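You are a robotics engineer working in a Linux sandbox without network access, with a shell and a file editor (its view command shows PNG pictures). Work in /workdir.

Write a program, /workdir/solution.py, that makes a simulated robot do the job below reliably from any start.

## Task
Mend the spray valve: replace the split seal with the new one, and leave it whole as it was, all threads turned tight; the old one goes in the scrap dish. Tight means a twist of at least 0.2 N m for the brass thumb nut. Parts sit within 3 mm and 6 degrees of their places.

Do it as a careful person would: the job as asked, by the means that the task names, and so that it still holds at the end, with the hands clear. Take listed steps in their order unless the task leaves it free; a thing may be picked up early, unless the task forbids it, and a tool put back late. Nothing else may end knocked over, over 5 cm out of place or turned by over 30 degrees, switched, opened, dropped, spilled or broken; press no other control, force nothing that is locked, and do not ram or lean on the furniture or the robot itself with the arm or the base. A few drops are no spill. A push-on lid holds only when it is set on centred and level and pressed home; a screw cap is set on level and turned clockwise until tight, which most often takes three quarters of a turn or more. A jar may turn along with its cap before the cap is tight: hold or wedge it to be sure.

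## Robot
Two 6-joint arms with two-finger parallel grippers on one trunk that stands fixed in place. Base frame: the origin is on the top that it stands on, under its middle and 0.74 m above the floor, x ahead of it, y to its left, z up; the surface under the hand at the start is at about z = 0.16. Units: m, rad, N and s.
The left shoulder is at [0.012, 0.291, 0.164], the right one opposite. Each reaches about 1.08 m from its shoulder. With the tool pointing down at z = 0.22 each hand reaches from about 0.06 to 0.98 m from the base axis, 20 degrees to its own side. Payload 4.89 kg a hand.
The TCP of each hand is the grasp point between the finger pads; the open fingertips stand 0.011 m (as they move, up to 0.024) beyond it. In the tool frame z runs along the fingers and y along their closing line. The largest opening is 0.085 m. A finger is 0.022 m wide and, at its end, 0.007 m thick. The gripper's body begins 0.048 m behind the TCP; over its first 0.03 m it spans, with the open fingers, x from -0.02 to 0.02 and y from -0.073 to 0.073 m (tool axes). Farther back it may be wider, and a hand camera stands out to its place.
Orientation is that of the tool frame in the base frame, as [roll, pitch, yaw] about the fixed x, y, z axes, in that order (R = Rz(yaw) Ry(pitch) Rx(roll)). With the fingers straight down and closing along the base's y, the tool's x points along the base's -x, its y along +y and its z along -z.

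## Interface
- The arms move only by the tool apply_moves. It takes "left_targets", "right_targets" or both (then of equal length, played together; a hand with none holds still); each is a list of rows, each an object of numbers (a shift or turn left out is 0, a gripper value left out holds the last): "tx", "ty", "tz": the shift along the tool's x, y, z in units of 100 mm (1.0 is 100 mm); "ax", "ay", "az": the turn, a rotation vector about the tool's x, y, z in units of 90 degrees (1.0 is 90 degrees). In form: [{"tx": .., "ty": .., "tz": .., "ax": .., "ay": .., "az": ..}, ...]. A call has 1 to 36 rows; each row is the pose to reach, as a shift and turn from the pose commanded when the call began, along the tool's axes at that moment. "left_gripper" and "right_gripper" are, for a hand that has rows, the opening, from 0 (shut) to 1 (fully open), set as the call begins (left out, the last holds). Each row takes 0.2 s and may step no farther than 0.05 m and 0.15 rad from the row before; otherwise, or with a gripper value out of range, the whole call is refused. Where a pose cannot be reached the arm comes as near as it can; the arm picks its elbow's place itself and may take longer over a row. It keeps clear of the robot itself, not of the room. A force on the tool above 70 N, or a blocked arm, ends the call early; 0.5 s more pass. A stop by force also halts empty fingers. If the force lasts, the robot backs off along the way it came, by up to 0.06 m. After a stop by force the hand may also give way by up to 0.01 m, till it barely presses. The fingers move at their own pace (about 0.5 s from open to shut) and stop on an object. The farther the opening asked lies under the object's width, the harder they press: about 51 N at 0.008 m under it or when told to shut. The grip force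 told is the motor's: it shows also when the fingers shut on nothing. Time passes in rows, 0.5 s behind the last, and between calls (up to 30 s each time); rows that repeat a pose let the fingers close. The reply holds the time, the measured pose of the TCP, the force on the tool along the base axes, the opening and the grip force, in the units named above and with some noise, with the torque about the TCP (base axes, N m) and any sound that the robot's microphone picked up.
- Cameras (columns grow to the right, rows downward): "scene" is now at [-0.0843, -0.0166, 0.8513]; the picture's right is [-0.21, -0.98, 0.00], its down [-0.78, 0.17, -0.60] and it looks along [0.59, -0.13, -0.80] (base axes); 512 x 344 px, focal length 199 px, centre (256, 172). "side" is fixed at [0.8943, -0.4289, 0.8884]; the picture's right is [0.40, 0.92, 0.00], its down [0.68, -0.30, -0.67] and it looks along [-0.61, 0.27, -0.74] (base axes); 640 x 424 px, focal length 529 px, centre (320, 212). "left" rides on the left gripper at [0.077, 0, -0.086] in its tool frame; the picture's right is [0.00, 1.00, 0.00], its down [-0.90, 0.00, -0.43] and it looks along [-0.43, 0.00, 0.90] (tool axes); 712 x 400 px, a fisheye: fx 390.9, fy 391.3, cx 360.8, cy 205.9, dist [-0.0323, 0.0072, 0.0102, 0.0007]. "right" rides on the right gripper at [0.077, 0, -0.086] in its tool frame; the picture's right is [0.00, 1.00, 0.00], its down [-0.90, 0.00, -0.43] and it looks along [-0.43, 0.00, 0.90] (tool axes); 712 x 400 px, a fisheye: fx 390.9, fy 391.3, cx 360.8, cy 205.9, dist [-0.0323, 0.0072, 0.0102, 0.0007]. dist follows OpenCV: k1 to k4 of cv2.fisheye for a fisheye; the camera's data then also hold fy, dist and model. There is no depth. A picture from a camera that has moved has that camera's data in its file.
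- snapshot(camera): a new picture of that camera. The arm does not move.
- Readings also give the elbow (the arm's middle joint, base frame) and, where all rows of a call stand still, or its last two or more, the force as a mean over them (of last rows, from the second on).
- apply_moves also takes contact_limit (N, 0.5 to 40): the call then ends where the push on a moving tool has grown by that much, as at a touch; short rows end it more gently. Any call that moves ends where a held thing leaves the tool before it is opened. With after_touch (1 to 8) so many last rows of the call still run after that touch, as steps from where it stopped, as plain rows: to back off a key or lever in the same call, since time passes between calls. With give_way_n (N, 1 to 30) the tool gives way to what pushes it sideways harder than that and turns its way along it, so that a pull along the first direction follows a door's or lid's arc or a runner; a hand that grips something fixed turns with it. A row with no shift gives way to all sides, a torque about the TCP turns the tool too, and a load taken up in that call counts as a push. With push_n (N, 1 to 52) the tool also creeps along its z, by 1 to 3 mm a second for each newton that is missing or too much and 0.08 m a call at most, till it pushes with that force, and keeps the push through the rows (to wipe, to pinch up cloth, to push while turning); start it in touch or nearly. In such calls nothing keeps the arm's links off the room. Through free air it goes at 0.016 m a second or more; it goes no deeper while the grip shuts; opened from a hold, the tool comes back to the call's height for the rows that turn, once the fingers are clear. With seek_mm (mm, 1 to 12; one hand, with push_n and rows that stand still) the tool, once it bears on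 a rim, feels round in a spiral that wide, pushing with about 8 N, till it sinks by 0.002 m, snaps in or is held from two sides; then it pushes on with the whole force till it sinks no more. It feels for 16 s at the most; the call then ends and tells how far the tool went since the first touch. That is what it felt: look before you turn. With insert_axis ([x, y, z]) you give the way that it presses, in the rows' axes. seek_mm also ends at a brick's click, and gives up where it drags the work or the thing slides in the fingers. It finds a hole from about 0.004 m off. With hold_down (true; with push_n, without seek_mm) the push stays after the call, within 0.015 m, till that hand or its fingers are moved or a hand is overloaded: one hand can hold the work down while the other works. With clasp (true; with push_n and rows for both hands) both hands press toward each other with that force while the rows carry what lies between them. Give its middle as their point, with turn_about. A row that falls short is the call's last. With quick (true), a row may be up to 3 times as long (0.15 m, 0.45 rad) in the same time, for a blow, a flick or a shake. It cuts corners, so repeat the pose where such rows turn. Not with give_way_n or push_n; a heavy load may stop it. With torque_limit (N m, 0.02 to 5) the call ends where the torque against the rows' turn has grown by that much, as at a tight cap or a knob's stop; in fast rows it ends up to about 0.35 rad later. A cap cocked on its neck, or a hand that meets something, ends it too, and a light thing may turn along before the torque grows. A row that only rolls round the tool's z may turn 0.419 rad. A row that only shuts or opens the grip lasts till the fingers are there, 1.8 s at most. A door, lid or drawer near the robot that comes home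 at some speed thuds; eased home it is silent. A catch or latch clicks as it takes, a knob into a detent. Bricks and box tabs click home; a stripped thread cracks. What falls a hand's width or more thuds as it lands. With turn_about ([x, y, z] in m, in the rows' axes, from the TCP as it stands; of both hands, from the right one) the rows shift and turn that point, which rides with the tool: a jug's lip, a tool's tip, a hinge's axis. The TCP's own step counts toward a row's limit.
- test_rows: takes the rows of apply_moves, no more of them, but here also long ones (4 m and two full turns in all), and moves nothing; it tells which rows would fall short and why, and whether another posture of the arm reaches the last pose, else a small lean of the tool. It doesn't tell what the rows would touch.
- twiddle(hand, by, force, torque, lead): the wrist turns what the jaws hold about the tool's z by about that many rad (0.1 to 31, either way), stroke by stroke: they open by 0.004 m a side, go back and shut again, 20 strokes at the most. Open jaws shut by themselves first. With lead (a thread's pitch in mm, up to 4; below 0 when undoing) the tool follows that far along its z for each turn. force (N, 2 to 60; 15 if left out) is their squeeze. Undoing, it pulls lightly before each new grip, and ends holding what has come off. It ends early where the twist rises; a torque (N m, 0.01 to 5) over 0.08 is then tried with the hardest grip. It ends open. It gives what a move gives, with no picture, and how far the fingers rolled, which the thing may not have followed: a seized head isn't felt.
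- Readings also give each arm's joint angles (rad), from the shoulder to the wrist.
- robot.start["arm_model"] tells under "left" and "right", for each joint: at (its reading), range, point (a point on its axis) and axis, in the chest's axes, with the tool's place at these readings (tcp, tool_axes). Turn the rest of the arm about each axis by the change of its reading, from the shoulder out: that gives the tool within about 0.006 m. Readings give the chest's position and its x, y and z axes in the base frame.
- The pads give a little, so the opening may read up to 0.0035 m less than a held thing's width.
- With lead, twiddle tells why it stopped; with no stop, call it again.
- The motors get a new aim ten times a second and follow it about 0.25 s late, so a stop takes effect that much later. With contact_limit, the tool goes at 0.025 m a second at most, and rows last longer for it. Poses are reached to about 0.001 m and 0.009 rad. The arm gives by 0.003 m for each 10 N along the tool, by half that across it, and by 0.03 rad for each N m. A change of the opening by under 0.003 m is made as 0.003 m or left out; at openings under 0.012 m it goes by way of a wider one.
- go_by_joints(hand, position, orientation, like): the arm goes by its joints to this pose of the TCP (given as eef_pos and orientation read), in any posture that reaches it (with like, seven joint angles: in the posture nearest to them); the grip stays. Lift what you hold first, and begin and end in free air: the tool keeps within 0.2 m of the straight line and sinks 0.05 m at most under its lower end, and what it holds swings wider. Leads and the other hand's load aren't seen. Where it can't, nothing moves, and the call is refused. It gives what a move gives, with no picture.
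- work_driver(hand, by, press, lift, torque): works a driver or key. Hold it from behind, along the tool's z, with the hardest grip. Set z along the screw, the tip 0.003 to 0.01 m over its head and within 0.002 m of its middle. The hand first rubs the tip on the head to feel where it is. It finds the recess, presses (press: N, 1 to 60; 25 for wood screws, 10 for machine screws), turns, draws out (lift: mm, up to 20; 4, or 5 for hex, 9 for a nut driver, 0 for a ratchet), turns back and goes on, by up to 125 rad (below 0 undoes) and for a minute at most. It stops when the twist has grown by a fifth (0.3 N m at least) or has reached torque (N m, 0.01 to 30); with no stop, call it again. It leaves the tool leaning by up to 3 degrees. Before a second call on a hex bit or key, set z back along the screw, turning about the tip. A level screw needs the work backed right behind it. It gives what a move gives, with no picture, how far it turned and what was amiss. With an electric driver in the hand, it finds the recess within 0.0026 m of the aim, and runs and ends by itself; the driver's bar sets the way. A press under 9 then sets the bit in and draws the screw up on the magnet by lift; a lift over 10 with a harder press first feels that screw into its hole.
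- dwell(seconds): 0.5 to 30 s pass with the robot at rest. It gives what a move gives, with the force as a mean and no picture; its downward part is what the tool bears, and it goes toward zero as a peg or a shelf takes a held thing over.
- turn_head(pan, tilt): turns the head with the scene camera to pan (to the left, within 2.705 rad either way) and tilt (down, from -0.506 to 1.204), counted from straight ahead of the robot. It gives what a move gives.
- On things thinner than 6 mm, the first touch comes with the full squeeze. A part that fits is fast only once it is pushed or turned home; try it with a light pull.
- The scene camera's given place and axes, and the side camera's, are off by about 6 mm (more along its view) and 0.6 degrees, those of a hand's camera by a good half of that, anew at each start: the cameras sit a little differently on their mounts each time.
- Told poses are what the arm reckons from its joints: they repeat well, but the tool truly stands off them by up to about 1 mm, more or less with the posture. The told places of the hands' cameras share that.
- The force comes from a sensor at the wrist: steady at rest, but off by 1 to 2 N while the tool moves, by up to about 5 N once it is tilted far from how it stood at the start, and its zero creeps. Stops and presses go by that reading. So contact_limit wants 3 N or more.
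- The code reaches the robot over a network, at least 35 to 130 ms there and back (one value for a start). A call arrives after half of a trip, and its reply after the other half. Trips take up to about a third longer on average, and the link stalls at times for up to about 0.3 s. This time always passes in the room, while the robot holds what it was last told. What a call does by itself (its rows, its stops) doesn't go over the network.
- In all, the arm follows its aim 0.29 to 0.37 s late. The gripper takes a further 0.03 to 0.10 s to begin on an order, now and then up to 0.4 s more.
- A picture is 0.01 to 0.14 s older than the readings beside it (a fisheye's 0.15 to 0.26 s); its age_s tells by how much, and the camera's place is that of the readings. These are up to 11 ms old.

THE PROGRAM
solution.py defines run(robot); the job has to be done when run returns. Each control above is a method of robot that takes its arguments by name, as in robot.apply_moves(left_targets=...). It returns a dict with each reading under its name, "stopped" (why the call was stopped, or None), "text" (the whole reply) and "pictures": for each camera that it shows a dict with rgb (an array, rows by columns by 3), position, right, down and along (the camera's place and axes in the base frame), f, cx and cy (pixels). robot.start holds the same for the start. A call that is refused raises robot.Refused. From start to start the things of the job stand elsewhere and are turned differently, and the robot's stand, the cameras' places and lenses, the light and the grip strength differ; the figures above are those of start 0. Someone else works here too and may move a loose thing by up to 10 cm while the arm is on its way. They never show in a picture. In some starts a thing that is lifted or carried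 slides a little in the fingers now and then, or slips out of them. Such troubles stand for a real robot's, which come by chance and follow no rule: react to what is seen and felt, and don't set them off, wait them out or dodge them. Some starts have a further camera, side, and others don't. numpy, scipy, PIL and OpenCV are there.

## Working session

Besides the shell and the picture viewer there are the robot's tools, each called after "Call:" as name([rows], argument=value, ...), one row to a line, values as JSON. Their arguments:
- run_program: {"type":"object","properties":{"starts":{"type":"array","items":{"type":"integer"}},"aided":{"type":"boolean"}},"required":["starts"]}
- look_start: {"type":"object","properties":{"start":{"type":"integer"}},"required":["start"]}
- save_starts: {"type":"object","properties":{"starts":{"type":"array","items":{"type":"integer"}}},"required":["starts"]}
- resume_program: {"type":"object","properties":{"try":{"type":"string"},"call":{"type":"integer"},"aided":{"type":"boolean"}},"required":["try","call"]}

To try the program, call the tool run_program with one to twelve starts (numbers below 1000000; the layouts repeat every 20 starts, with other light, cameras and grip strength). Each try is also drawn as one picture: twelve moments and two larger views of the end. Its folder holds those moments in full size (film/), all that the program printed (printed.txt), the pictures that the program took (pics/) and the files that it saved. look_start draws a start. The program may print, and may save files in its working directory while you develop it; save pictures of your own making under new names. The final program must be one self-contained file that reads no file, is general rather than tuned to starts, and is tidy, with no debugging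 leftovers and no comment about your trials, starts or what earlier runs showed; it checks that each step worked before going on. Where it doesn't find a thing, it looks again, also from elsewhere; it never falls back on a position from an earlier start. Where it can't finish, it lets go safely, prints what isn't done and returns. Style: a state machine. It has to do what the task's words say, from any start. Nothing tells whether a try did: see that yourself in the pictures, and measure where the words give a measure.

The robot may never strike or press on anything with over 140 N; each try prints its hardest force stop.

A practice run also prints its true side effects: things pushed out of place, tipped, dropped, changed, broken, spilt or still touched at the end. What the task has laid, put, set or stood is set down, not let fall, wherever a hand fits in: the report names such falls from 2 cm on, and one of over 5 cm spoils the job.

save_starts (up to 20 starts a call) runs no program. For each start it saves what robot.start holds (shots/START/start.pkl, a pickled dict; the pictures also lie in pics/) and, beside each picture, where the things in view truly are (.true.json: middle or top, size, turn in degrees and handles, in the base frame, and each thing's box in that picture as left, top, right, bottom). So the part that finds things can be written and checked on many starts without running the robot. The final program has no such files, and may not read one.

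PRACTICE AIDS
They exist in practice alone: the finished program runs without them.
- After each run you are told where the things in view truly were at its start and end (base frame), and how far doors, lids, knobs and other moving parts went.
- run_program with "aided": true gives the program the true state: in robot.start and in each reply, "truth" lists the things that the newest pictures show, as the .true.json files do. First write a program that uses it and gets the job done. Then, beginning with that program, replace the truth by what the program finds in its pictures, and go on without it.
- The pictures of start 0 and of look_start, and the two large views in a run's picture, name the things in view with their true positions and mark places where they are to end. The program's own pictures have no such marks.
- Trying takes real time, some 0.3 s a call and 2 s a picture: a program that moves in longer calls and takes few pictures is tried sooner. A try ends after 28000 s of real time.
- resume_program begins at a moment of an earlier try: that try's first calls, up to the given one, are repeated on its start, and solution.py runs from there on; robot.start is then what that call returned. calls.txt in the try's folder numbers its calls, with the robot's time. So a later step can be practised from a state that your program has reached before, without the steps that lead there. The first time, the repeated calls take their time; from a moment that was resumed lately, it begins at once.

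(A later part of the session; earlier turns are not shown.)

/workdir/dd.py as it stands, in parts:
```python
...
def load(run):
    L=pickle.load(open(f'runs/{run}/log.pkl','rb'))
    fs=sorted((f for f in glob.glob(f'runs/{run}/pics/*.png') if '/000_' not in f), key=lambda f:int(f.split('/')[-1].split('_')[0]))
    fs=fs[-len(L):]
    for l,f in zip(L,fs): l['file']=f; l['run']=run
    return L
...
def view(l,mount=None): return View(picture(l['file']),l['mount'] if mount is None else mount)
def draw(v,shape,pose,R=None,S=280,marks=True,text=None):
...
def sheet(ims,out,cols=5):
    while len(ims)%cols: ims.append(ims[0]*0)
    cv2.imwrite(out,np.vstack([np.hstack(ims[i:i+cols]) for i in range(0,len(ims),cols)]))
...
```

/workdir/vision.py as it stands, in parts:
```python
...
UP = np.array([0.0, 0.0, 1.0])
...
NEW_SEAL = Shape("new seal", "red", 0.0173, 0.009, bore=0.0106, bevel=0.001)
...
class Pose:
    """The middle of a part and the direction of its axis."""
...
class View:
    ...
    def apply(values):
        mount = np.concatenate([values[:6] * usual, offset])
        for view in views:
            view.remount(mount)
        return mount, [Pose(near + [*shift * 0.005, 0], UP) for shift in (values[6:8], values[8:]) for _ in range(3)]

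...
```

Call:
run_program(starts=[100,101,102,103,104,105,106,107,108,109,110,111], aided=false)

```text
start 100: the program ran to its end; ended at 669 s after 394 calls; force stops 0; side effects: none; picture: runs/025_start100/film.png
truly, at the start (base frame, m): clamped spray valve middle [0.287, -0.062, 0.059], turned -106.0 degrees; new seal middle [0.27, -0.272, 0.013], turned 149.0 degrees; spray face middle [0.271, -0.115, 0.1], turned -106.0 degrees; brass thumb nut middle [0.271, -0.115, 0.117], turned -106.0 degrees; spv scrap top [0.325, 0.146, 0.004], turned -123.0 degrees; spray valve leaflet middle [0.519, -0.076, 0.133], turned -90.0 degrees; scrap dish middle [0.325, 0.146, 0.013], turned -123.0 degrees
truly, at the end (base frame, m): clamped spray valve middle [0.286, -0.062, 0.059], turned -106.0 degrees; new seal middle [0.271, -0.115, 0.094], turned 150.0 degrees; spray face middle [0.271, -0.115, 0.101], turned -106.0 degrees; brass thumb nut middle [0.271, -0.115, 0.117], turned 167.0 degrees; split seal middle [0.325, 0.146, 0.009], turned -154.0 degrees; spv scrap top [0.326, 0.146, 0.004], turned -123.0 degrees; scrap dish middle [0.326, 0.146, 0.013], turned -123.0 degrees; spray valve leaflet middle [0.519, -0.076, 0.133], turned -90.0 degrees
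grasp (new seal): it has been moved | The nut is tightened to 0.34 N m. | The valve is mended and the split seal is in the dish.

start 101: the program ran to its end; ended at 592 s after 347 calls; force stops 0; side effects: none; picture: runs/025_start101/film.png
truly, at the start (base frame, m): clamped spray valve middle [0.22, -0.055, 0.059], turned -130.0 degrees; new seal middle [0.366, -0.24, 0.013], turned 90.0 degrees; spray face middle [0.185, -0.097, 0.1], turned -130.0 degrees; brass thumb nut middle [0.185, -0.097, 0.117], turned -130.0 degrees; spv scrap top [0.318, 0.152, 0.004], turned -85.0 degrees; spray valve leaflet middle [0.574, -0.092, 0.133], turned -83.0 degrees; scrap dish middle [0.318, 0.152, 0.013], turned -85.0 degrees; spares board middle [0.323, -0.299, 0.004], turned -91.0 degrees
truly, at the end (base frame, m): clamped spray valve middle [0.22, -0.055, 0.059], turned -131.0 degrees; new seal middle [0.184, -0.096, 0.094], turned 88.0 degrees; spray face middle [0.184, -0.097, 0.101], turned -131.0 degrees; brass thumb nut middle [0.184, -0.097, 0.117], turned 137.0 degrees; split seal middle [0.319, 0.152, 0.009], turned -178.0 degrees; spv scrap top [0.318, 0.152, 0.004], turned -85.0 degrees; scrap dish middle [0.318, 0.152, 0.013], turned -85.0 degrees; spray valve leaflet middle [0.574, -0.092, 0.133], turned -83.0 degrees
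The nut is tightened to 0.52 N m. | The valve is mended and the split seal is in the dish.

start 102: the program ran to its end; ended at 571 s after 351 calls; force stops 0; side effects: none; picture: runs/025_start102/film.png
truly, at the start (base frame, m): clamped spray valve middle [0.283, -0.09, 0.059], turned -68.0 degrees; new seal middle [0.296, -0.354, 0.013], turned -87.0 degrees; spray face middle [0.304, -0.141, 0.1], turned -68.0 degrees; brass thumb nut middle [0.304, -0.141, 0.117], turned -68.0 degrees; spv scrap top [0.229, 0.104, 0.004], turned -81.0 degrees; spray valve leaflet middle [0.519, -0.137, 0.133], turned -85.0 degrees; spares board middle [0.286, -0.312, 0.004], turned -87.0 degrees; green t-shirt middle [0.342, -0.828, 0.044], its own corners (two of the hem, then the upper outer ends) [[0.247, -0.837, 0.005], [0.352, -0.808, 0.002], [0.261, -0.957, 0.012], [0.272, -0.768, 0.001]], the middle of its top edge [0.453, -0.86, 0.005], 12% lying open
truly, at the end (base frame, m): clamped spray valve middle [0.283, -0.09, 0.059], turned -69.0 degrees; new seal middle [0.302, -0.141, 0.094], turned -88.0 degrees; spray face middle [0.303, -0.141, 0.101], turned -75.0 degrees; brass thumb nut middle [0.303, -0.141, 0.117], turned -164.0 degrees; split seal middle [0.23, 0.105, 0.009], turned -25.0 degrees; spv scrap top [0.23, 0.104, 0.004], turned -81.0 degrees; scrap dish middle [0.23, 0.104, 0.013], turned -81.0 degrees; spray valve leaflet middle [0.519, -0.137, 0.133], turned -85.0 degrees
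The nut is tightened to 0.45 N m. | The valve is mended and the split seal is in the dish.

start 103: the program ran to its end; ended at 607 s after 380 calls; force stops 0; side effects: none; picture: runs/025_start103/film.png
truly, at the start (base frame, m): clamped spray valve middle [0.349, -0.026, 0.059], turned -124.0 degrees; new seal middle [0.353, -0.235, 0.013], turned -26.0 degrees; spray face middle [0.318, -0.071, 0.1], turned -124.0 degrees; brass thumb nut middle [0.318, -0.071, 0.117], turned -124.0 degrees; spv scrap top [0.339, 0.228, 0.004], turned -104.0 degrees; spray valve leaflet middle [0.573, -0.049, 0.133], turned -87.0 degrees; scrap dish middle [0.339, 0.228, 0.013], turned -104.0 degrees; spares board middle [0.334, -0.238, 0.004], turned -87.0 degrees
truly, at the end (base frame, m): clamped spray valve middle [0.349, -0.026, 0.059], turned -125.0 degrees; new seal middle [0.318, -0.071, 0.094], turned -38.0 degrees; spray face middle [0.319, -0.072, 0.1], turned -150.0 degrees; brass thumb nut middle [0.318, -0.071, 0.117], turned 29.0 degrees; split seal middle [0.339, 0.23, 0.009], turned -124.0 degrees; spv scrap top [0.339, 0.228, 0.004], turned -104.0 degrees; scrap dish middle [0.339, 0.228, 0.013], turned -104.0 degrees; spray valve leaflet middle [0.573, -0.049, 0.133], turned -87.0 degrees
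The nut is tightened to 0.36 N m. | The valve is mended and the split seal is in the dish.

start 104: the program ran to its end; ended at 691 s after 410 calls; force stops 0; side effects: none; picture: runs/025_start104/film.png
truly, at the start (base frame, m): clamped spray valve middle [0.232, -0.077, 0.059], turned -109.0 degrees; new seal middle [0.283, -0.312, 0.013], turned 100.0 degrees; spray face middle [0.214, -0.129, 0.1], turned -109.0 degrees; brass thumb nut middle [0.214, -0.129, 0.117], turned -109.0 degrees; spv scrap top [0.346, 0.133, 0.004], turned -109.0 degrees; spray valve leaflet middle [0.552, -0.105, 0.133], turned -93.0 degrees; scrap dish middle [0.346, 0.133, 0.013], turned -109.0 degrees; spares board middle [0.34, -0.3, 0.004], turned -90.0 degrees
truly, at the end (base frame, m): clamped spray valve middle [0.232, -0.077, 0.059], turned -109.0 degrees; new seal middle [0.214, -0.129, 0.094], turned 174.0 degrees; spray face middle [0.215, -0.129, 0.101], turned -107.0 degrees; brass thumb nut middle [0.214, -0.129, 0.117], turned 137.0 degrees; split seal middle [0.345, 0.134, 0.009], turned -108.0 degrees; spv scrap top [0.346, 0.133, 0.004], turned -109.0 degrees; scrap dish middle [0.346, 0.133, 0.013], turned -109.0 degrees; spray valve leaflet middle [0.552, -0.105, 0.133], turned -93.0 degrees
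fit (new seal): stopped in row 6 (left hand): the held thing left the tool; | The nut is tightened to 0.50 N m. | The valve is mended and the split seal is in the dish.

start 105: the program ran to its end; ended at 652 s after 394 calls; force stops 0; side effects: none; picture: runs/025_start105/film.png
truly, at the start (base frame, m): clamped spray valve middle [0.294, 0.028, 0.059], turned -93.0 degrees; new seal middle [0.256, -0.233, 0.013], turned -95.0 degrees; spray face middle [0.292, -0.027, 0.1], turned -93.0 degrees; brass thumb nut middle [0.292, -0.027, 0.117], turned -93.0 degrees; spv scrap top [0.257, 0.26, 0.004], turned -84.0 degrees; spray valve leaflet middle [0.516, -0.085, 0.133], turned -85.0 degrees; spares board middle [0.289, -0.197, 0.004], turned -89.0 degrees; scrap dish middle [0.257, 0.26, 0.013], turned -84.0 degrees; blue mug middle [1.0, 0.215, 0.206], turned -90.0 degrees; yellow bowl middle [0.93, 0.44, 0.189], turned -90.0 degrees
truly, at the end (base frame, m): clamped spray valve middle [0.294, 0.027, 0.059], turned -93.0 degrees; new seal middle [0.291, -0.028, 0.094], turned -19.0 degrees; spray face middle [0.292, -0.028, 0.1], turned -115.0 degrees; brass thumb nut middle [0.291, -0.027, 0.117], turned 83.0 degrees; split seal middle [0.257, 0.26, 0.009], turned -139.0 degrees; spv scrap top [0.257, 0.26, 0.004], turned -84.0 degrees; scrap dish middle [0.257, 0.26, 0.013], turned -84.0 degrees
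The nut is tightened to 0.38 N m. | The valve is mended and the split seal is in the dish.

start 106: the program ran to its end; ended at 615 s after 372 calls; force stops 0; side effects: none; picture: runs/025_start106/film.png
truly, at the start (base frame, m): clamped spray valve middle [0.352, -0.04, 0.059], turned -71.0 degrees; new seal middle [0.261, -0.266, 0.013], turned 174.0 degrees; spray face middle [0.37, -0.092, 0.1], turned -71.0 degrees; brass thumb nut middle [0.37, -0.092, 0.117], turned -71.0 degrees; spv scrap top [0.325, 0.223, 0.004], turned -50.0 degrees; spray valve leaflet middle [0.572, -0.14, 0.133], turned -89.0 degrees; spares board middle [0.34, -0.25, 0.004], turned -90.0 degrees; scrap dish middle [0.325, 0.223, 0.013], turned -50.0 degrees
truly, at the end (base frame, m): clamped spray valve middle [0.352, -0.04, 0.059], turned -71.0 degrees; new seal middle [0.37, -0.093, 0.094], turned 153.0 degrees; spray face middle [0.37, -0.091, 0.101], turned -83.0 degrees; brass thumb nut middle [0.37, -0.092, 0.117], turned -168.0 degrees; split seal middle [0.325, 0.223, 0.009], turned -72.0 degrees; spv scrap top [0.325, 0.223, 0.004], turned -50.0 degrees; scrap dish middle [0.325, 0.223, 0.013], turned -50.0 degrees
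grasp (split seal): it did not come up | The nut is tightened to 0.41 N m. | The valve is mended and the split seal is in the dish.

start 107: the program ran to its end; ended at 669 s after 415 calls; force stops 0; side effects: none; picture: runs/025_start107/film.png
truly, at the start (base frame, m): clamped spray valve middle [0.206, 0.018, 0.059], turned -112.0 degrees; new seal middle [0.323, -0.146, 0.013], turned -63.0 degrees; spray face middle [0.186, -0.033, 0.1], turned -112.0 degrees; brass thumb nut middle [0.186, -0.033, 0.117], turned -112.0 degrees; spv scrap top [0.327, 0.273, 0.004], turned -79.0 degrees; spray valve leaflet middle [0.544, -0.091, 0.133], turned -90.0 degrees; scrap dish middle [0.327, 0.273, 0.013], turned -79.0 degrees
truly, at the end (base frame, m): clamped spray valve middle [0.206, 0.018, 0.059], turned -113.0 degrees; new seal middle [0.184, -0.033, 0.094], turned -83.0 degrees; spray face middle [0.185, -0.034, 0.1], turned -117.0 degrees; brass thumb nut middle [0.185, -0.033, 0.117], turned 70.0 degrees; split seal middle [0.327, 0.274, 0.009], turned -108.0 degrees; spv scrap top [0.327, 0.273, 0.004], turned -79.0 degrees; scrap dish middle [0.327, 0.273, 0.013], turned -79.0 degrees
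grasp (new seal): it has been moved | The nut is tightened to 0.34 N m. | The valve is mended and the split seal is in the dish.

start 108: the program ran to its end; ended at 602 s after 346 calls; force stops 0; side effects: none; picture: runs/025_start108/film.png
truly, at the start (base frame, m): clamped spray valve middle [0.171, -0.095, 0.059], turned -142.0 degrees; new seal middle [0.199, -0.323, 0.013], turned -143.0 degrees; spray face middle [0.127, -0.129, 0.1], turned -142.0 degrees; brass thumb nut middle [0.127, -0.129, 0.117], turned -142.0 degrees; spv scrap top [0.207, 0.103, 0.004], turned -86.0 degrees; spray valve leaflet middle [0.464, -0.15, 0.133], turned -89.0 degrees; spares board middle [0.251, -0.297, 0.004], turned -92.0 degrees; green t-shirt middle [0.292, -0.827, 0.044], its own corners (two of the hem, then the upper outer ends) [[0.197, -0.837, 0.005], [0.302, -0.808, 0.002], [0.212, -0.957, 0.012], [0.222, -0.767, 0.001]], the middle of its top edge [0.403, -0.86, 0.005], 12% lying open; scrap dish middle [0.207, 0.103, 0.013], turned -86.0 degrees
truly, at the end (base frame, m): clamped spray valve middle [0.17, -0.095, 0.059], turned -143.0 degrees; new seal middle [0.126, -0.128, 0.094], turned -144.0 degrees; spray face middle [0.127, -0.129, 0.101], turned -144.0 degrees; brass thumb nut middle [0.127, -0.129, 0.117], turned 125.0 degrees; split seal middle [0.206, 0.104, 0.009], turned -144.0 degrees; spv scrap top [0.207, 0.103, 0.004], turned -86.0 degrees; scrap dish middle [0.207, 0.103, 0.013], turned -86.0 degrees; spray valve leaflet middle [0.464, -0.15, 0.133], turned -89.0 degrees
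The nut is tightened to 0.39 N m. | The valve is mended and the split seal is in the dish.

start 109: the program ran to its end; ended at 629 s after 383 calls; force stops 0; side effects: none; picture: runs/025_start109/film.png
truly, at the start (base frame, m): clamped spray valve middle [0.311, -0.06, 0.059], turned -85.0 degrees; new seal middle [0.235, -0.363, 0.013], turned 90.0 degrees; spray face middle [0.316, -0.115, 0.1], turned -85.0 degrees; brass thumb nut middle [0.316, -0.115, 0.117], turned -85.0 degrees; spv scrap top [0.275, 0.169, 0.004], turned -66.0 degrees; spray valve leaflet middle [0.514, -0.049, 0.133], turned -88.0 degrees; spares board middle [0.267, -0.291, 0.004], turned -71.0 degrees
truly, at the end (base frame, m): clamped spray valve middle [0.309, -0.061, 0.059], turned -85.0 degrees; new seal middle [0.313, -0.115, 0.094], turned 96.0 degrees; spray face middle [0.313, -0.116, 0.101], turned -84.0 degrees; brass thumb nut middle [0.314, -0.116, 0.117], turned 105.0 degrees; split seal middle [0.274, 0.169, 0.009], turned -38.0 degrees; spv scrap top [0.275, 0.169, 0.004], turned -66.0 degrees; scrap dish middle [0.275, 0.169, 0.013], turned -66.0 degrees; spray valve leaflet middle [0.514, -0.049, 0.133], turned -88.0 degrees
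grasp (thumb nut): it has been moved | The nut is tightened to 0.56 N m. | The valve is mended and the split seal is in the dish.

start 110: the program ran to its end; ended at 594 s after 354 calls; force stops 0; side effects: none; picture: runs/025_start110/film.png
truly, at the start (base frame, m): clamped spray valve middle [0.311, 0.028, 0.059], turned -120.0 degrees; new seal middle [0.303, -0.229, 0.013], turned -162.0 degrees; spray face middle [0.283, -0.019, 0.1], turned -120.0 degrees; brass thumb nut middle [0.283, -0.019, 0.117], turned -120.0 degrees; spv scrap top [0.357, 0.254, 0.004], turned -70.0 degrees; spray valve leaflet middle [0.555, 0.066, 0.133], turned -86.0 degrees; scrap dish middle [0.357, 0.254, 0.013], turned -70.0 degrees; spares board middle [0.311, -0.206, 0.004], turned -91.0 degrees
truly, at the end (base frame, m): clamped spray valve middle [0.311, 0.028, 0.059], turned -121.0 degrees; new seal middle [0.282, -0.02, 0.094], turned -162.0 degrees; spray face middle [0.284, -0.02, 0.101], turned -120.0 degrees; brass thumb nut middle [0.283, -0.02, 0.117], turned 123.0 degrees; split seal middle [0.359, 0.254, 0.009], turned -119.0 degrees; spv scrap top [0.357, 0.254, 0.004], turned -70.0 degrees; scrap dish middle [0.357, 0.254, 0.013], turned -70.0 degrees; spray valve leaflet middle [0.555, 0.066, 0.133], turned -86.0 degrees
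The nut is tightened to 0.46 N m. | The valve is mended and the split seal is in the dish.

start 111: the program ran to its end; ended at 612 s after 379 calls; force stops 0; side effects: none; picture: runs/025_start111/film.png
truly, at the start (base frame, m): clamped spray valve middle [0.23, 0.017, 0.059], turned -128.0 degrees; new seal middle [0.287, -0.139, 0.013], turned 69.0 degrees; spray face middle [0.196, -0.026, 0.1], turned -128.0 degrees; brass thumb nut middle [0.196, -0.026, 0.117], turned -128.0 degrees; spv scrap top [0.36, 0.253, 0.004], turned -78.0 degrees; spray valve leaflet middle [0.543, -0.114, 0.133], turned -92.0 degrees; scrap dish middle [0.36, 0.253, 0.013], turned -78.0 degrees; spares board middle [0.312, -0.208, 0.004], turned -112.0 degrees
truly, at the end (base frame, m): clamped spray valve middle [0.229, 0.017, 0.059], turned -129.0 degrees; new seal middle [0.195, -0.025, 0.094], turned 59.0 degrees; spray face middle [0.194, -0.025, 0.1], turned -152.0 degrees; brass thumb nut middle [0.194, -0.025, 0.117], turned 32.0 degrees; split seal middle [0.361, 0.253, 0.009], turned -130.0 degrees; spv scrap top [0.36, 0.253, 0.004], turned -78.0 degrees; scrap dish middle [0.36, 0.253, 0.013], turned -78.0 degrees
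The nut is tightened to 0.39 N m. | The valve is mended and the split seal is in the dish.
```

```bash
cd /workdir; grep -h -o "{'[a-z][^}]*}" runs/025_*/log.txt | cut -c1-60 | sort | uniq -c | sort -rn | head; cat runs/025_start109/printed.txt | head -20; for s in 100 101 102 103 104 105 106 107 108 109 110 111; do echo "== $s"; grep -E "examine|close|held|track False|calib" runs/025_start$s/log.txt | awk '{ if ($2=="examine") printf "e%s ", $(NF-2); else if ($2=="close") printf "c%s ", $NF; else if ($2=="held") printf "h(%s %s %s %s) ", $3,$4,$5,$7; else printf "%s ", $2 } END {print ""}'; done
```

```text
      1 {'the left tool went since the first touch': [-0.0001, 0.001
grasp (thumb nut): it has been moved | The nut is tightened to 0.56 N m. | The valve is mended and the split seal is in the dish.
== 100
calib c0.54 c0.54 e0.85 c0.76 c0.76 e0.86 c0.78 c0.78 e0.95 c0.83 c0.83 e0.84 e0.88 c0.00 c0.00 e0.12 e0.85 c0.83 c0.83 h([1.5 -0.3 21.8] True) e0.55 e0.95 c0.77 c0.77 h([-0.9 -0.2 21.2] True) e0.90 e0.88 c0.77 c0.77 h([0.3 -0.2 15.8] True) e0.82 e0.87 c0.64 c0.64 h([-0.1 -0.0 21.5] True) c0.55 c0.55 e0.47 e0.82 
== 101
calib c0.54 c0.54 e0.80 c0.59 c0.59 e0.87 c0.73 c0.73 e0.95 c0.69 c0.69 e0.83 e0.89 c0.78 c0.78 h([-0.3 -0.7 21.1] True) e0.50 e0.95 c0.76 c0.76 h([-0.8 0.1 21.2] True) e0.80 e0.87 c0.65 c0.65 h([0.0 0.2 15.9] True) e0.81 e0.83 c0.73 c0.74 h([0.6 -0.3 21.4] True) c0.55 c0.55 e0.52 e0.84 
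== 102
calib c0.54 c0.54 e0.70 c0.75 c0.75 e0.81 c0.68 c0.68 e0.94 c0.83 c0.83 e0.76 e0.83 c0.77 c0.77 h([-1.2 -0.3 20.9] True) e0.55 e0.93 c0.89 c0.89 h([0.2 -0.1 19.5] True) e0.90 e0.84 c0.66 c0.66 h([-1.6 -0.2 21.3] True) e0.84 e0.70 c0.55 c0.55 h([-0.5 -0.2 23.6] True) c0.53 c0.53 e0.46 e0.77 
== 103
calib c0.50 c0.50 e0.73 c0.67 c0.67 e0.75 c0.79 c0.79 e0.93 c0.83 c0.83 e0.76 e0.78 c0.74 c0.74 h([-0.3 -0.2 22.2] True) e0.52 e0.93 c0.79 c0.79 h([0.2 0.3 19.5] True) e0.86 e0.77 c0.65 c0.65 h([0.1 0.1 16.9] True) e0.81 e0.81 c0.56 c0.56 h([-1.5 0.3 19.8] True) c0.56 c0.56 e0.49 e0.74 
== 104
calib c0.54 c0.54 e0.72 c0.75 c0.75 e0.87 c0.67 c0.67 e0.96 c0.65 c0.65 e0.85 e0.90 c0.80 c0.80 h([-0.8 2.3 22.1] True) e0.56 c0.62 c0.62 h([0.2 -3.3 21.3] True) e0.57 c0.73 c0.73 h([2.7 3.5 20.8] True) e0.59 c0.57 c0.57 h([0.9 -1.2 21.3] True) 262 fit e0.52 e0.95 c0.42 c0.42 h([0.7 0.1 18.2] True) e0.83 e0.87 c0.68 c0.68 h([1.1 -0.1 15.5] True) e0.81 e0.66 c0.59 c0.60 h([1.2 0.1 20.6] True) c0.53 c0.53 e0.53 e0.85 
== 105
calib c0.60 c0.60 e0.82 c0.85 c0.85 e0.82 c0.71 c0.71 e0.93 c0.83 c0.83 e0.86 e0.91 c0.81 c0.81 h([0.1 -3.6 21.8] True) e0.62 c0.46 c0.47 h([0.7 -0.1 21.3] True) e0.63 e0.94 c0.85 c0.85 h([-0.1 -0.4 18.3] True) e0.87 e0.86 c0.78 c0.78 h([-0.4 0.1 16.2] True) e0.78 e0.86 c0.69 c0.69 h([0.8 -0.2 20.5] True) c0.46 c0.46 e0.55 e0.86 
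== 106
calib c0.61 c0.61 e0.80 c0.85 c0.85 e0.88 c0.50 c0.50 e0.94 c0.69 c0.69 161 e0.32 c0.69 c0.69 e0.85 e0.92 c0.82 c0.82 h([-0.8 -0.3 20.6] True) e0.60 e0.95 c0.65 c0.65 h([-0.5 -0.1 16.7] True) e0.82 e0.90 c0.67 c0.67 h([0.9 -0.1 14.6] True) e0.92 e0.80 c0.59 c0.59 h([-0.9 0.0 20.8] True) c0.59 c0.59 e0.56 e0.83 
== 107
calib c0.44 c0.44 e0.70 c0.58 c0.58 e0.83 c0.72 c0.72 e0.93 c0.83 c0.83 e0.84 e0.85 c0.00 c0.00 e0.00 e0.81 c0.76 c0.76 h([1.0 -2.4 21.6] True) e0.51 e0.93 c0.73 c0.73 h([0.3 -0.4 21.0] True) e0.85 e0.83 c0.74 c0.74 h([0.0 -0.1 15.2] True) e0.79 e0.72 c0.56 c0.54 h([-0.4 0.2 21.7] True) c0.51 c0.51 e0.44 e0.80 
== 108
calib c0.51 c0.51 e0.84 c0.58 c0.58 e0.86 c0.76 c0.76 e0.94 c0.96 c0.96 e0.78 e0.85 c0.73 c0.73 h([-1.6 -0.1 21.6] True) e0.51 e0.94 c0.75 c0.75 h([-1.7 -0.1 20.4] True) e0.90 e0.85 c0.68 c0.68 h([-0.9 -0.0 16.1] True) e0.83 e0.83 c0.62 c0.62 h([-1.4 -0.1 21.7] True) c0.56 c0.56 e0.52 e0.78 
== 109
calib c0.54 c0.54 e0.61 c0.78 c0.78 e0.94 c0.80 c0.80 e0.94 c0.83 c0.83 e0.82 e0.78 c0.76 c0.76 h([-1.1 0.2 21.3] True) e0.56 e0.93 c0.79 c0.79 h([-0.4 -0.2 20.7] True) e0.86 e0.90 c0.76 c0.76 h([0.3 0.2 16.0] True) e0.80 e0.63 c0.00 c0.00 e0.00 e0.67 c0.57 c0.58 h([-1.0 -0.2 23.0] True) c0.50 c0.50 e0.45 e0.79 
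== 110
calib c0.59 c0.59 e0.77 c0.71 c0.71 e0.92 c0.75 c0.75 e0.95 c0.69 c0.69 e0.80 e0.88 c0.70 c0.70 h([-0.4 -0.4 21.2] True) e0.55 e0.95 c0.82 c0.82 h([1.1 0.1 19.7] True) e0.85 e0.92 c0.79 c0.79 h([0.3 -0.0 16.0] True) e0.87 e0.82 c0.66 c0.67 h([0.2 0.1 25.2] True) c0.58 c0.58 e0.54 e0.83 
== 111
calib c0.57 c0.57 e0.78 c0.61 c0.61 e0.87 c0.68 c0.68 e0.93 c0.83 c0.83 e0.82 e0.81 c0.79 c0.79 h([-0.6 -0.5 21.8] True) e0.60 e0.92 c0.78 c0.78 h([-0.9 -0.0 21.3] True) e0.86 e0.88 c0.71 c0.71 h([-0.1 0.0 16.1] True) e0.83 e0.80 c0.58 c0.57 h([-0.0 -0.0 21.8] True) c0.55 c0.55 e0.51 e0.81 
```

```bash
cd /workdir; sed -n '/== find new seal/,/== find diffuser call [23]/p' runs/025_start104/log.txt | cut -c1-190; echo; sed -n '/== find new seal/,/== find diffuser call [23]/p' runs/025_start105/log.txt | cut -c1-190; grep -B12 -A3 "first touch" runs/025_*/log.txt | cut -c1-220
```

```text
310.5  == find new seal call 177
319.7    examine [284.0 -310.0 12.5] -> [283.3 -311.4 12.2] t0 mark 0.90  pic 183
319.7  == grasp new seal call 183
319.7    plan [283.3 -311.4 33.1] [ 0.  0. -0.]
322.9       187 [283.0 -312.1 33.9] F[-0.1, 0.2, 0.0] T0.0 w0.0516 g0.1 q1.096  
330.4    close new seal [-0.7 -0.1 0.3] mark 0.80
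330.4    close new seal [-0.7 -0.1 0.3] mark 0.80
331.5       191 [282.6 -312.0 68.5] F[-0.3, 0.6, -0.6] T-0.03 w0.0291 g2.0 q1.098  
335.2  == fit new seal call 192
337.4    track True [214.1 -128.2 96.8]
337.4    stud [214.1 -128.2 96.8] pic 194
337.4    held [-0.8 2.3 22.1] ok True  w0.0291 g2.1
339.1       196 [214.1 -131.7 123.3] F[-0.2, 0.2, 0.6] T-0.01 w0.0344 g25.0 q1.063 9 (left hand): the force on the too 
344.1  == find new seal call 198
351.4    examine [214.9 -129.3 101.2] -> [214.3 -132.1 99.6] t16 mark 0.56  pic 204
351.4  == grasp new seal call 204
351.4    plan [214.7 -137.9 119.7] [-1.51  0.28  0.  ]
358.1       208 [215.0 -138.0 119.9] F[-1.4, -0.9, -0.2] T-0.06 w0.052 g0.0 q-0.387  
362.4    close new seal [0.4 0.2 0.6] mark 0.62
362.4    close new seal [0.4 0.1 0.6] mark 0.62
364.1       212 [214.9 -137.8 154.6] F[-1.4, -0.1, -1.1] T-0.09 w0.0284 g3.0 q-0.384  
368.7  == fit new seal call 214
372.3    track True [214.2 -128.0 96.8]
372.3    stud [214.2 -128.0 96.8] pic 216
372.3    held [0.2 -3.3 21.3] ok True  w0.0284 g2.1
374.0       218 [214.7 -124.5 124.6] F[0.1, 0.4, 0.1] T0.01 w0.0344 g27.7 q1.056 8 (left hand): the force on the too 
378.9  == find new seal call 220
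386.4    examine [214.6 -127.8 103.3] -> [215.4 -124.4 99.3] t16 mark 0.57  pic 226
386.4  == grasp new seal call 226
386.4    plan [216.9 -119.0 119.5] [1.29 0.27 0.  ]
392.9       230 [217.4 -119.0 119.3] F[1.5, 0.3, 0.4] T-0.06 w0.0512 g0.1 q2.26  
397.1    close new seal [-0.4 -0.7 0.6] mark 0.73
397.1    close new seal [-0.4 -0.7 0.6] mark 0.73
398.9       234 [217.1 -118.6 154.1] F[1.0, 0.7, -0.2] T-0.05 w0.0284 g2.3 q2.26  
403.3  == fit new seal call 236
406.5    track True [213.9 -128.0 96.8]
406.5    stud [213.9 -128.0 96.8] pic 238
406.5    held [2.7 3.5 20.8] ok True  w0.0284 g2.3
408.2       240 [217.2 -131.2 126.0] F[0.3, 0.9, 0.3] T0.0 w0.0332 g20.6 q1.058 8 (left hand): the force on the too 
413.0  == find new seal call 242
420.3    examine [214.5 -127.7 105.2] -> [216.5 -131.3 98.7] t16 mark 0.59  pic 248
420.3  == grasp new seal call 248
420.3    plan [219.2 -136.2 118.9] [-1.06  0.27  0.  ]
424.7       252 [219.2 -136.2 119.1] F[-0.5, -0.5, 0.5] T-0.05 w0.0524 g0.1 q-0.002  
428.9    close new seal [-0.2 0.1 1.2] mark 0.57
428.9    close new seal [-0.2 0.1 1.2] mark 0.57
430.1       256 [219.3 -136.0 154.3] F[-0.6, -0.4, -0.1] T-0.08 w0.0284 g2.8 q-0.002  
434.5  == fit new seal call 258
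437.5    track True [213.6 -127.9 96.8]
437.5    stud [213.6 -127.9 96.8] pic 260
437.5    held [0.9 -1.2 21.3] ok True  w0.0284 g2.4
439.2       262 [214.5 -126.1 129.2] F[0.2, 0.4, 0.2] T0.01 w0.0276 g0.0 q1.059 6 (left hand): the held thing left  
440.7 fit (new seal): stopped in row 6 (left hand): the held thing left the tool; the commanded pose is now the measured one
440.7  == recover new seal call 262
441.8  == find new seal call 263
448.9    examine [214.5 -126.1 94.5] -> [214.2 -128.2 94.8] t0 mark 0.52  pic 269
448.9  == find diffuser call 269

309.3  == find new seal call 177
318.5    examine [256.0 -234.0 12.5] -> [256.3 -233.2 12.3] t0 mark 0.91  pic 183
318.5  == grasp new seal call 183
318.5    plan [256.3 -233.2 33.2] [ 0.  0. -0.]
321.6       187 [256.7 -232.8 33.7] F[-0.4, 0.0, 0.5] T0.01 w0.0524 g0.1 q1.08  
329.1    close new seal [-0.1 -0.1 0.4] mark 0.81
329.1    close new seal [-0.1 -0.1 0.4] mark 0.81
330.9       191 [256.3 -232.9 68.6] F[-0.4, -0.6, 0.2] T0.0 w0.0281 g3.0 q1.082  
334.5  == fit new seal call 192
336.9    track True [291.8 -27.3 96.8]
336.9    stud [291.8 -27.3 96.8] pic 194
336.9    held [0.1 -3.6 21.8] ok True  w0.0281 g3.9
338.5       196 [291.9 -23.5 123.0] F[-0.2, -0.8, 1.8] T0.04 w0.0348 g24.1 q0.815 9 (left hand): the force on the too 
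342.9  == find new seal call 198
350.3    examine [291.9 -27.0 101.2] -> [291.8 -22.8 98.5] t15 mark 0.62  pic 204
350.3  == grasp new seal call 204
350.3    plan [291.6 -17.2 118.7] [-1.53 -0.27  0.  ]
357.0       208 [291.7 -17.2 119.1] F[-0.3, 0.2, 0.5] T0.05 w0.052 g0.1 q-0.81  
361.2    close new seal [-0.2 0.0 0.4] mark 0.46
361.2    close new seal [-0.2 0.0 0.4] mark 0.47
362.3       212 [291.3 -16.8 153.5] F[-0.7, -0.5, 0.1] T0.05 w0.0288 g3.0 q-0.81  
366.9  == fit new seal call 214
370.4    track True [291.5 -27.3 96.8]
370.4    stud [291.5 -27.3 96.8] pic 216
370.4    held [0.7 -0.1 21.3] ok True  w0.0288 g3.5
372.1       218 [292.2 -27.4 117.7] F[-0.2, -0.3, 1.8] T0.02 w0.0343 g22.0 q0.826 9 (left hand): the force on the too 
377.3  == find new seal call 220
384.7    examine [291.5 -27.4 96.4] -> [291.9 -27.4 94.5] t0 mark 0.63  pic 226
384.7  == find diffuser call 226
runs/025_start109/log.txt-338.3    examine [219.2 -169.5 4.6] -> [219.5 -169.6 4.0] t0 mark 0.93  pic 208
runs/025_start109/log.txt-338.3  == grasp diffuser call 208
runs/025_start109/log.txt-338.3    plan [219.5 -169.6 24.2] [ 0.  0. -0.]
runs/025_start109/log.txt-341.2       212 [219.1 -169.8 24.7] F[0.5, -0.1, 0.2] T-0.01 w0.056 g0.0 q1.087  
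runs/025_start109/log.txt-349.0    close diffuser [-0.1 -0.1 0.8] mark 0.79
runs/025_start109/log.txt-349.0    close diffuser [-0.1 -0.1 0.8] mark 0.79
runs/025_start109/log.txt-350.0       216 [219.1 -169.7 59.9] F[0.0, -0.3, -1.0] T-0.05 w0.0388 g16.6 q1.087  
runs/025_start109/log.txt-353.5  == fit diffuser call 217
runs/025_start109/log.txt-355.4    track True [315.2 -115.6 96.8]
runs/025_start109/log.txt-355.4    stud [315.2 -115.6 96.8] pic 219
runs/025_start109/log.txt-355.4    held [-0.4 -0.2 20.7] ok True  w0.0388 g15.5
runs/025_start109/log.txt-357.2       221 [314.5 -115.9 142.2] F[0.1, 0.0, -0.4] T-0.03 w0.0388 g16.4 q0.89 4 (left hand): the force on the too 
runs/025_start109/log.txt:358.6       222 [314.7 -114.7 122.9] F[-0.4, -1.0, 1.7] T-0.02 w0.0388 g17.6 q0.888 3 (left hand): it sank and bears ag {'the left tool went since the first touch': [-0.0001, 0.0012, -0.0011]}
runs/025_start109/log.txt-369.1  == find diffuser call 224
runs/025_start109/log.txt-376.1    examine [315.1 -114.8 102.2] -> [315.5 -114.7 103.4] t0 mark 0.86  pic 230
runs/025_start109/log.txt-376.1  == find spray face call 230
```

```bash
cd /workdir; cat > t_oval.py <<'E'
from dd import *
import glob
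def cases(runs):
    for run in runs:
        for l in load(run):
            if 'sight_stud' in l['tag'] and 'view_pairs' not in l['tag'] and l['part']=='new seal': yield l
if __name__=='__main__':
  ims=[]
  for l in cases([f'025_start{k}' for k in (104,105,107,100,101,108,102)]):
    v=view(l); R=Rotation.from_euler('xyz',l['ori']); c=l['at']+R.apply([0,0,.0213])
    ims.append(draw(v,NEW_SEAL,Pose(c,UP),text=f"{l['run'][-3:]} {l['call']}",S=330))
  sheet(ims,'v/oval.png',4)
E
python3 t_oval.py
```

```text
(no output)
```

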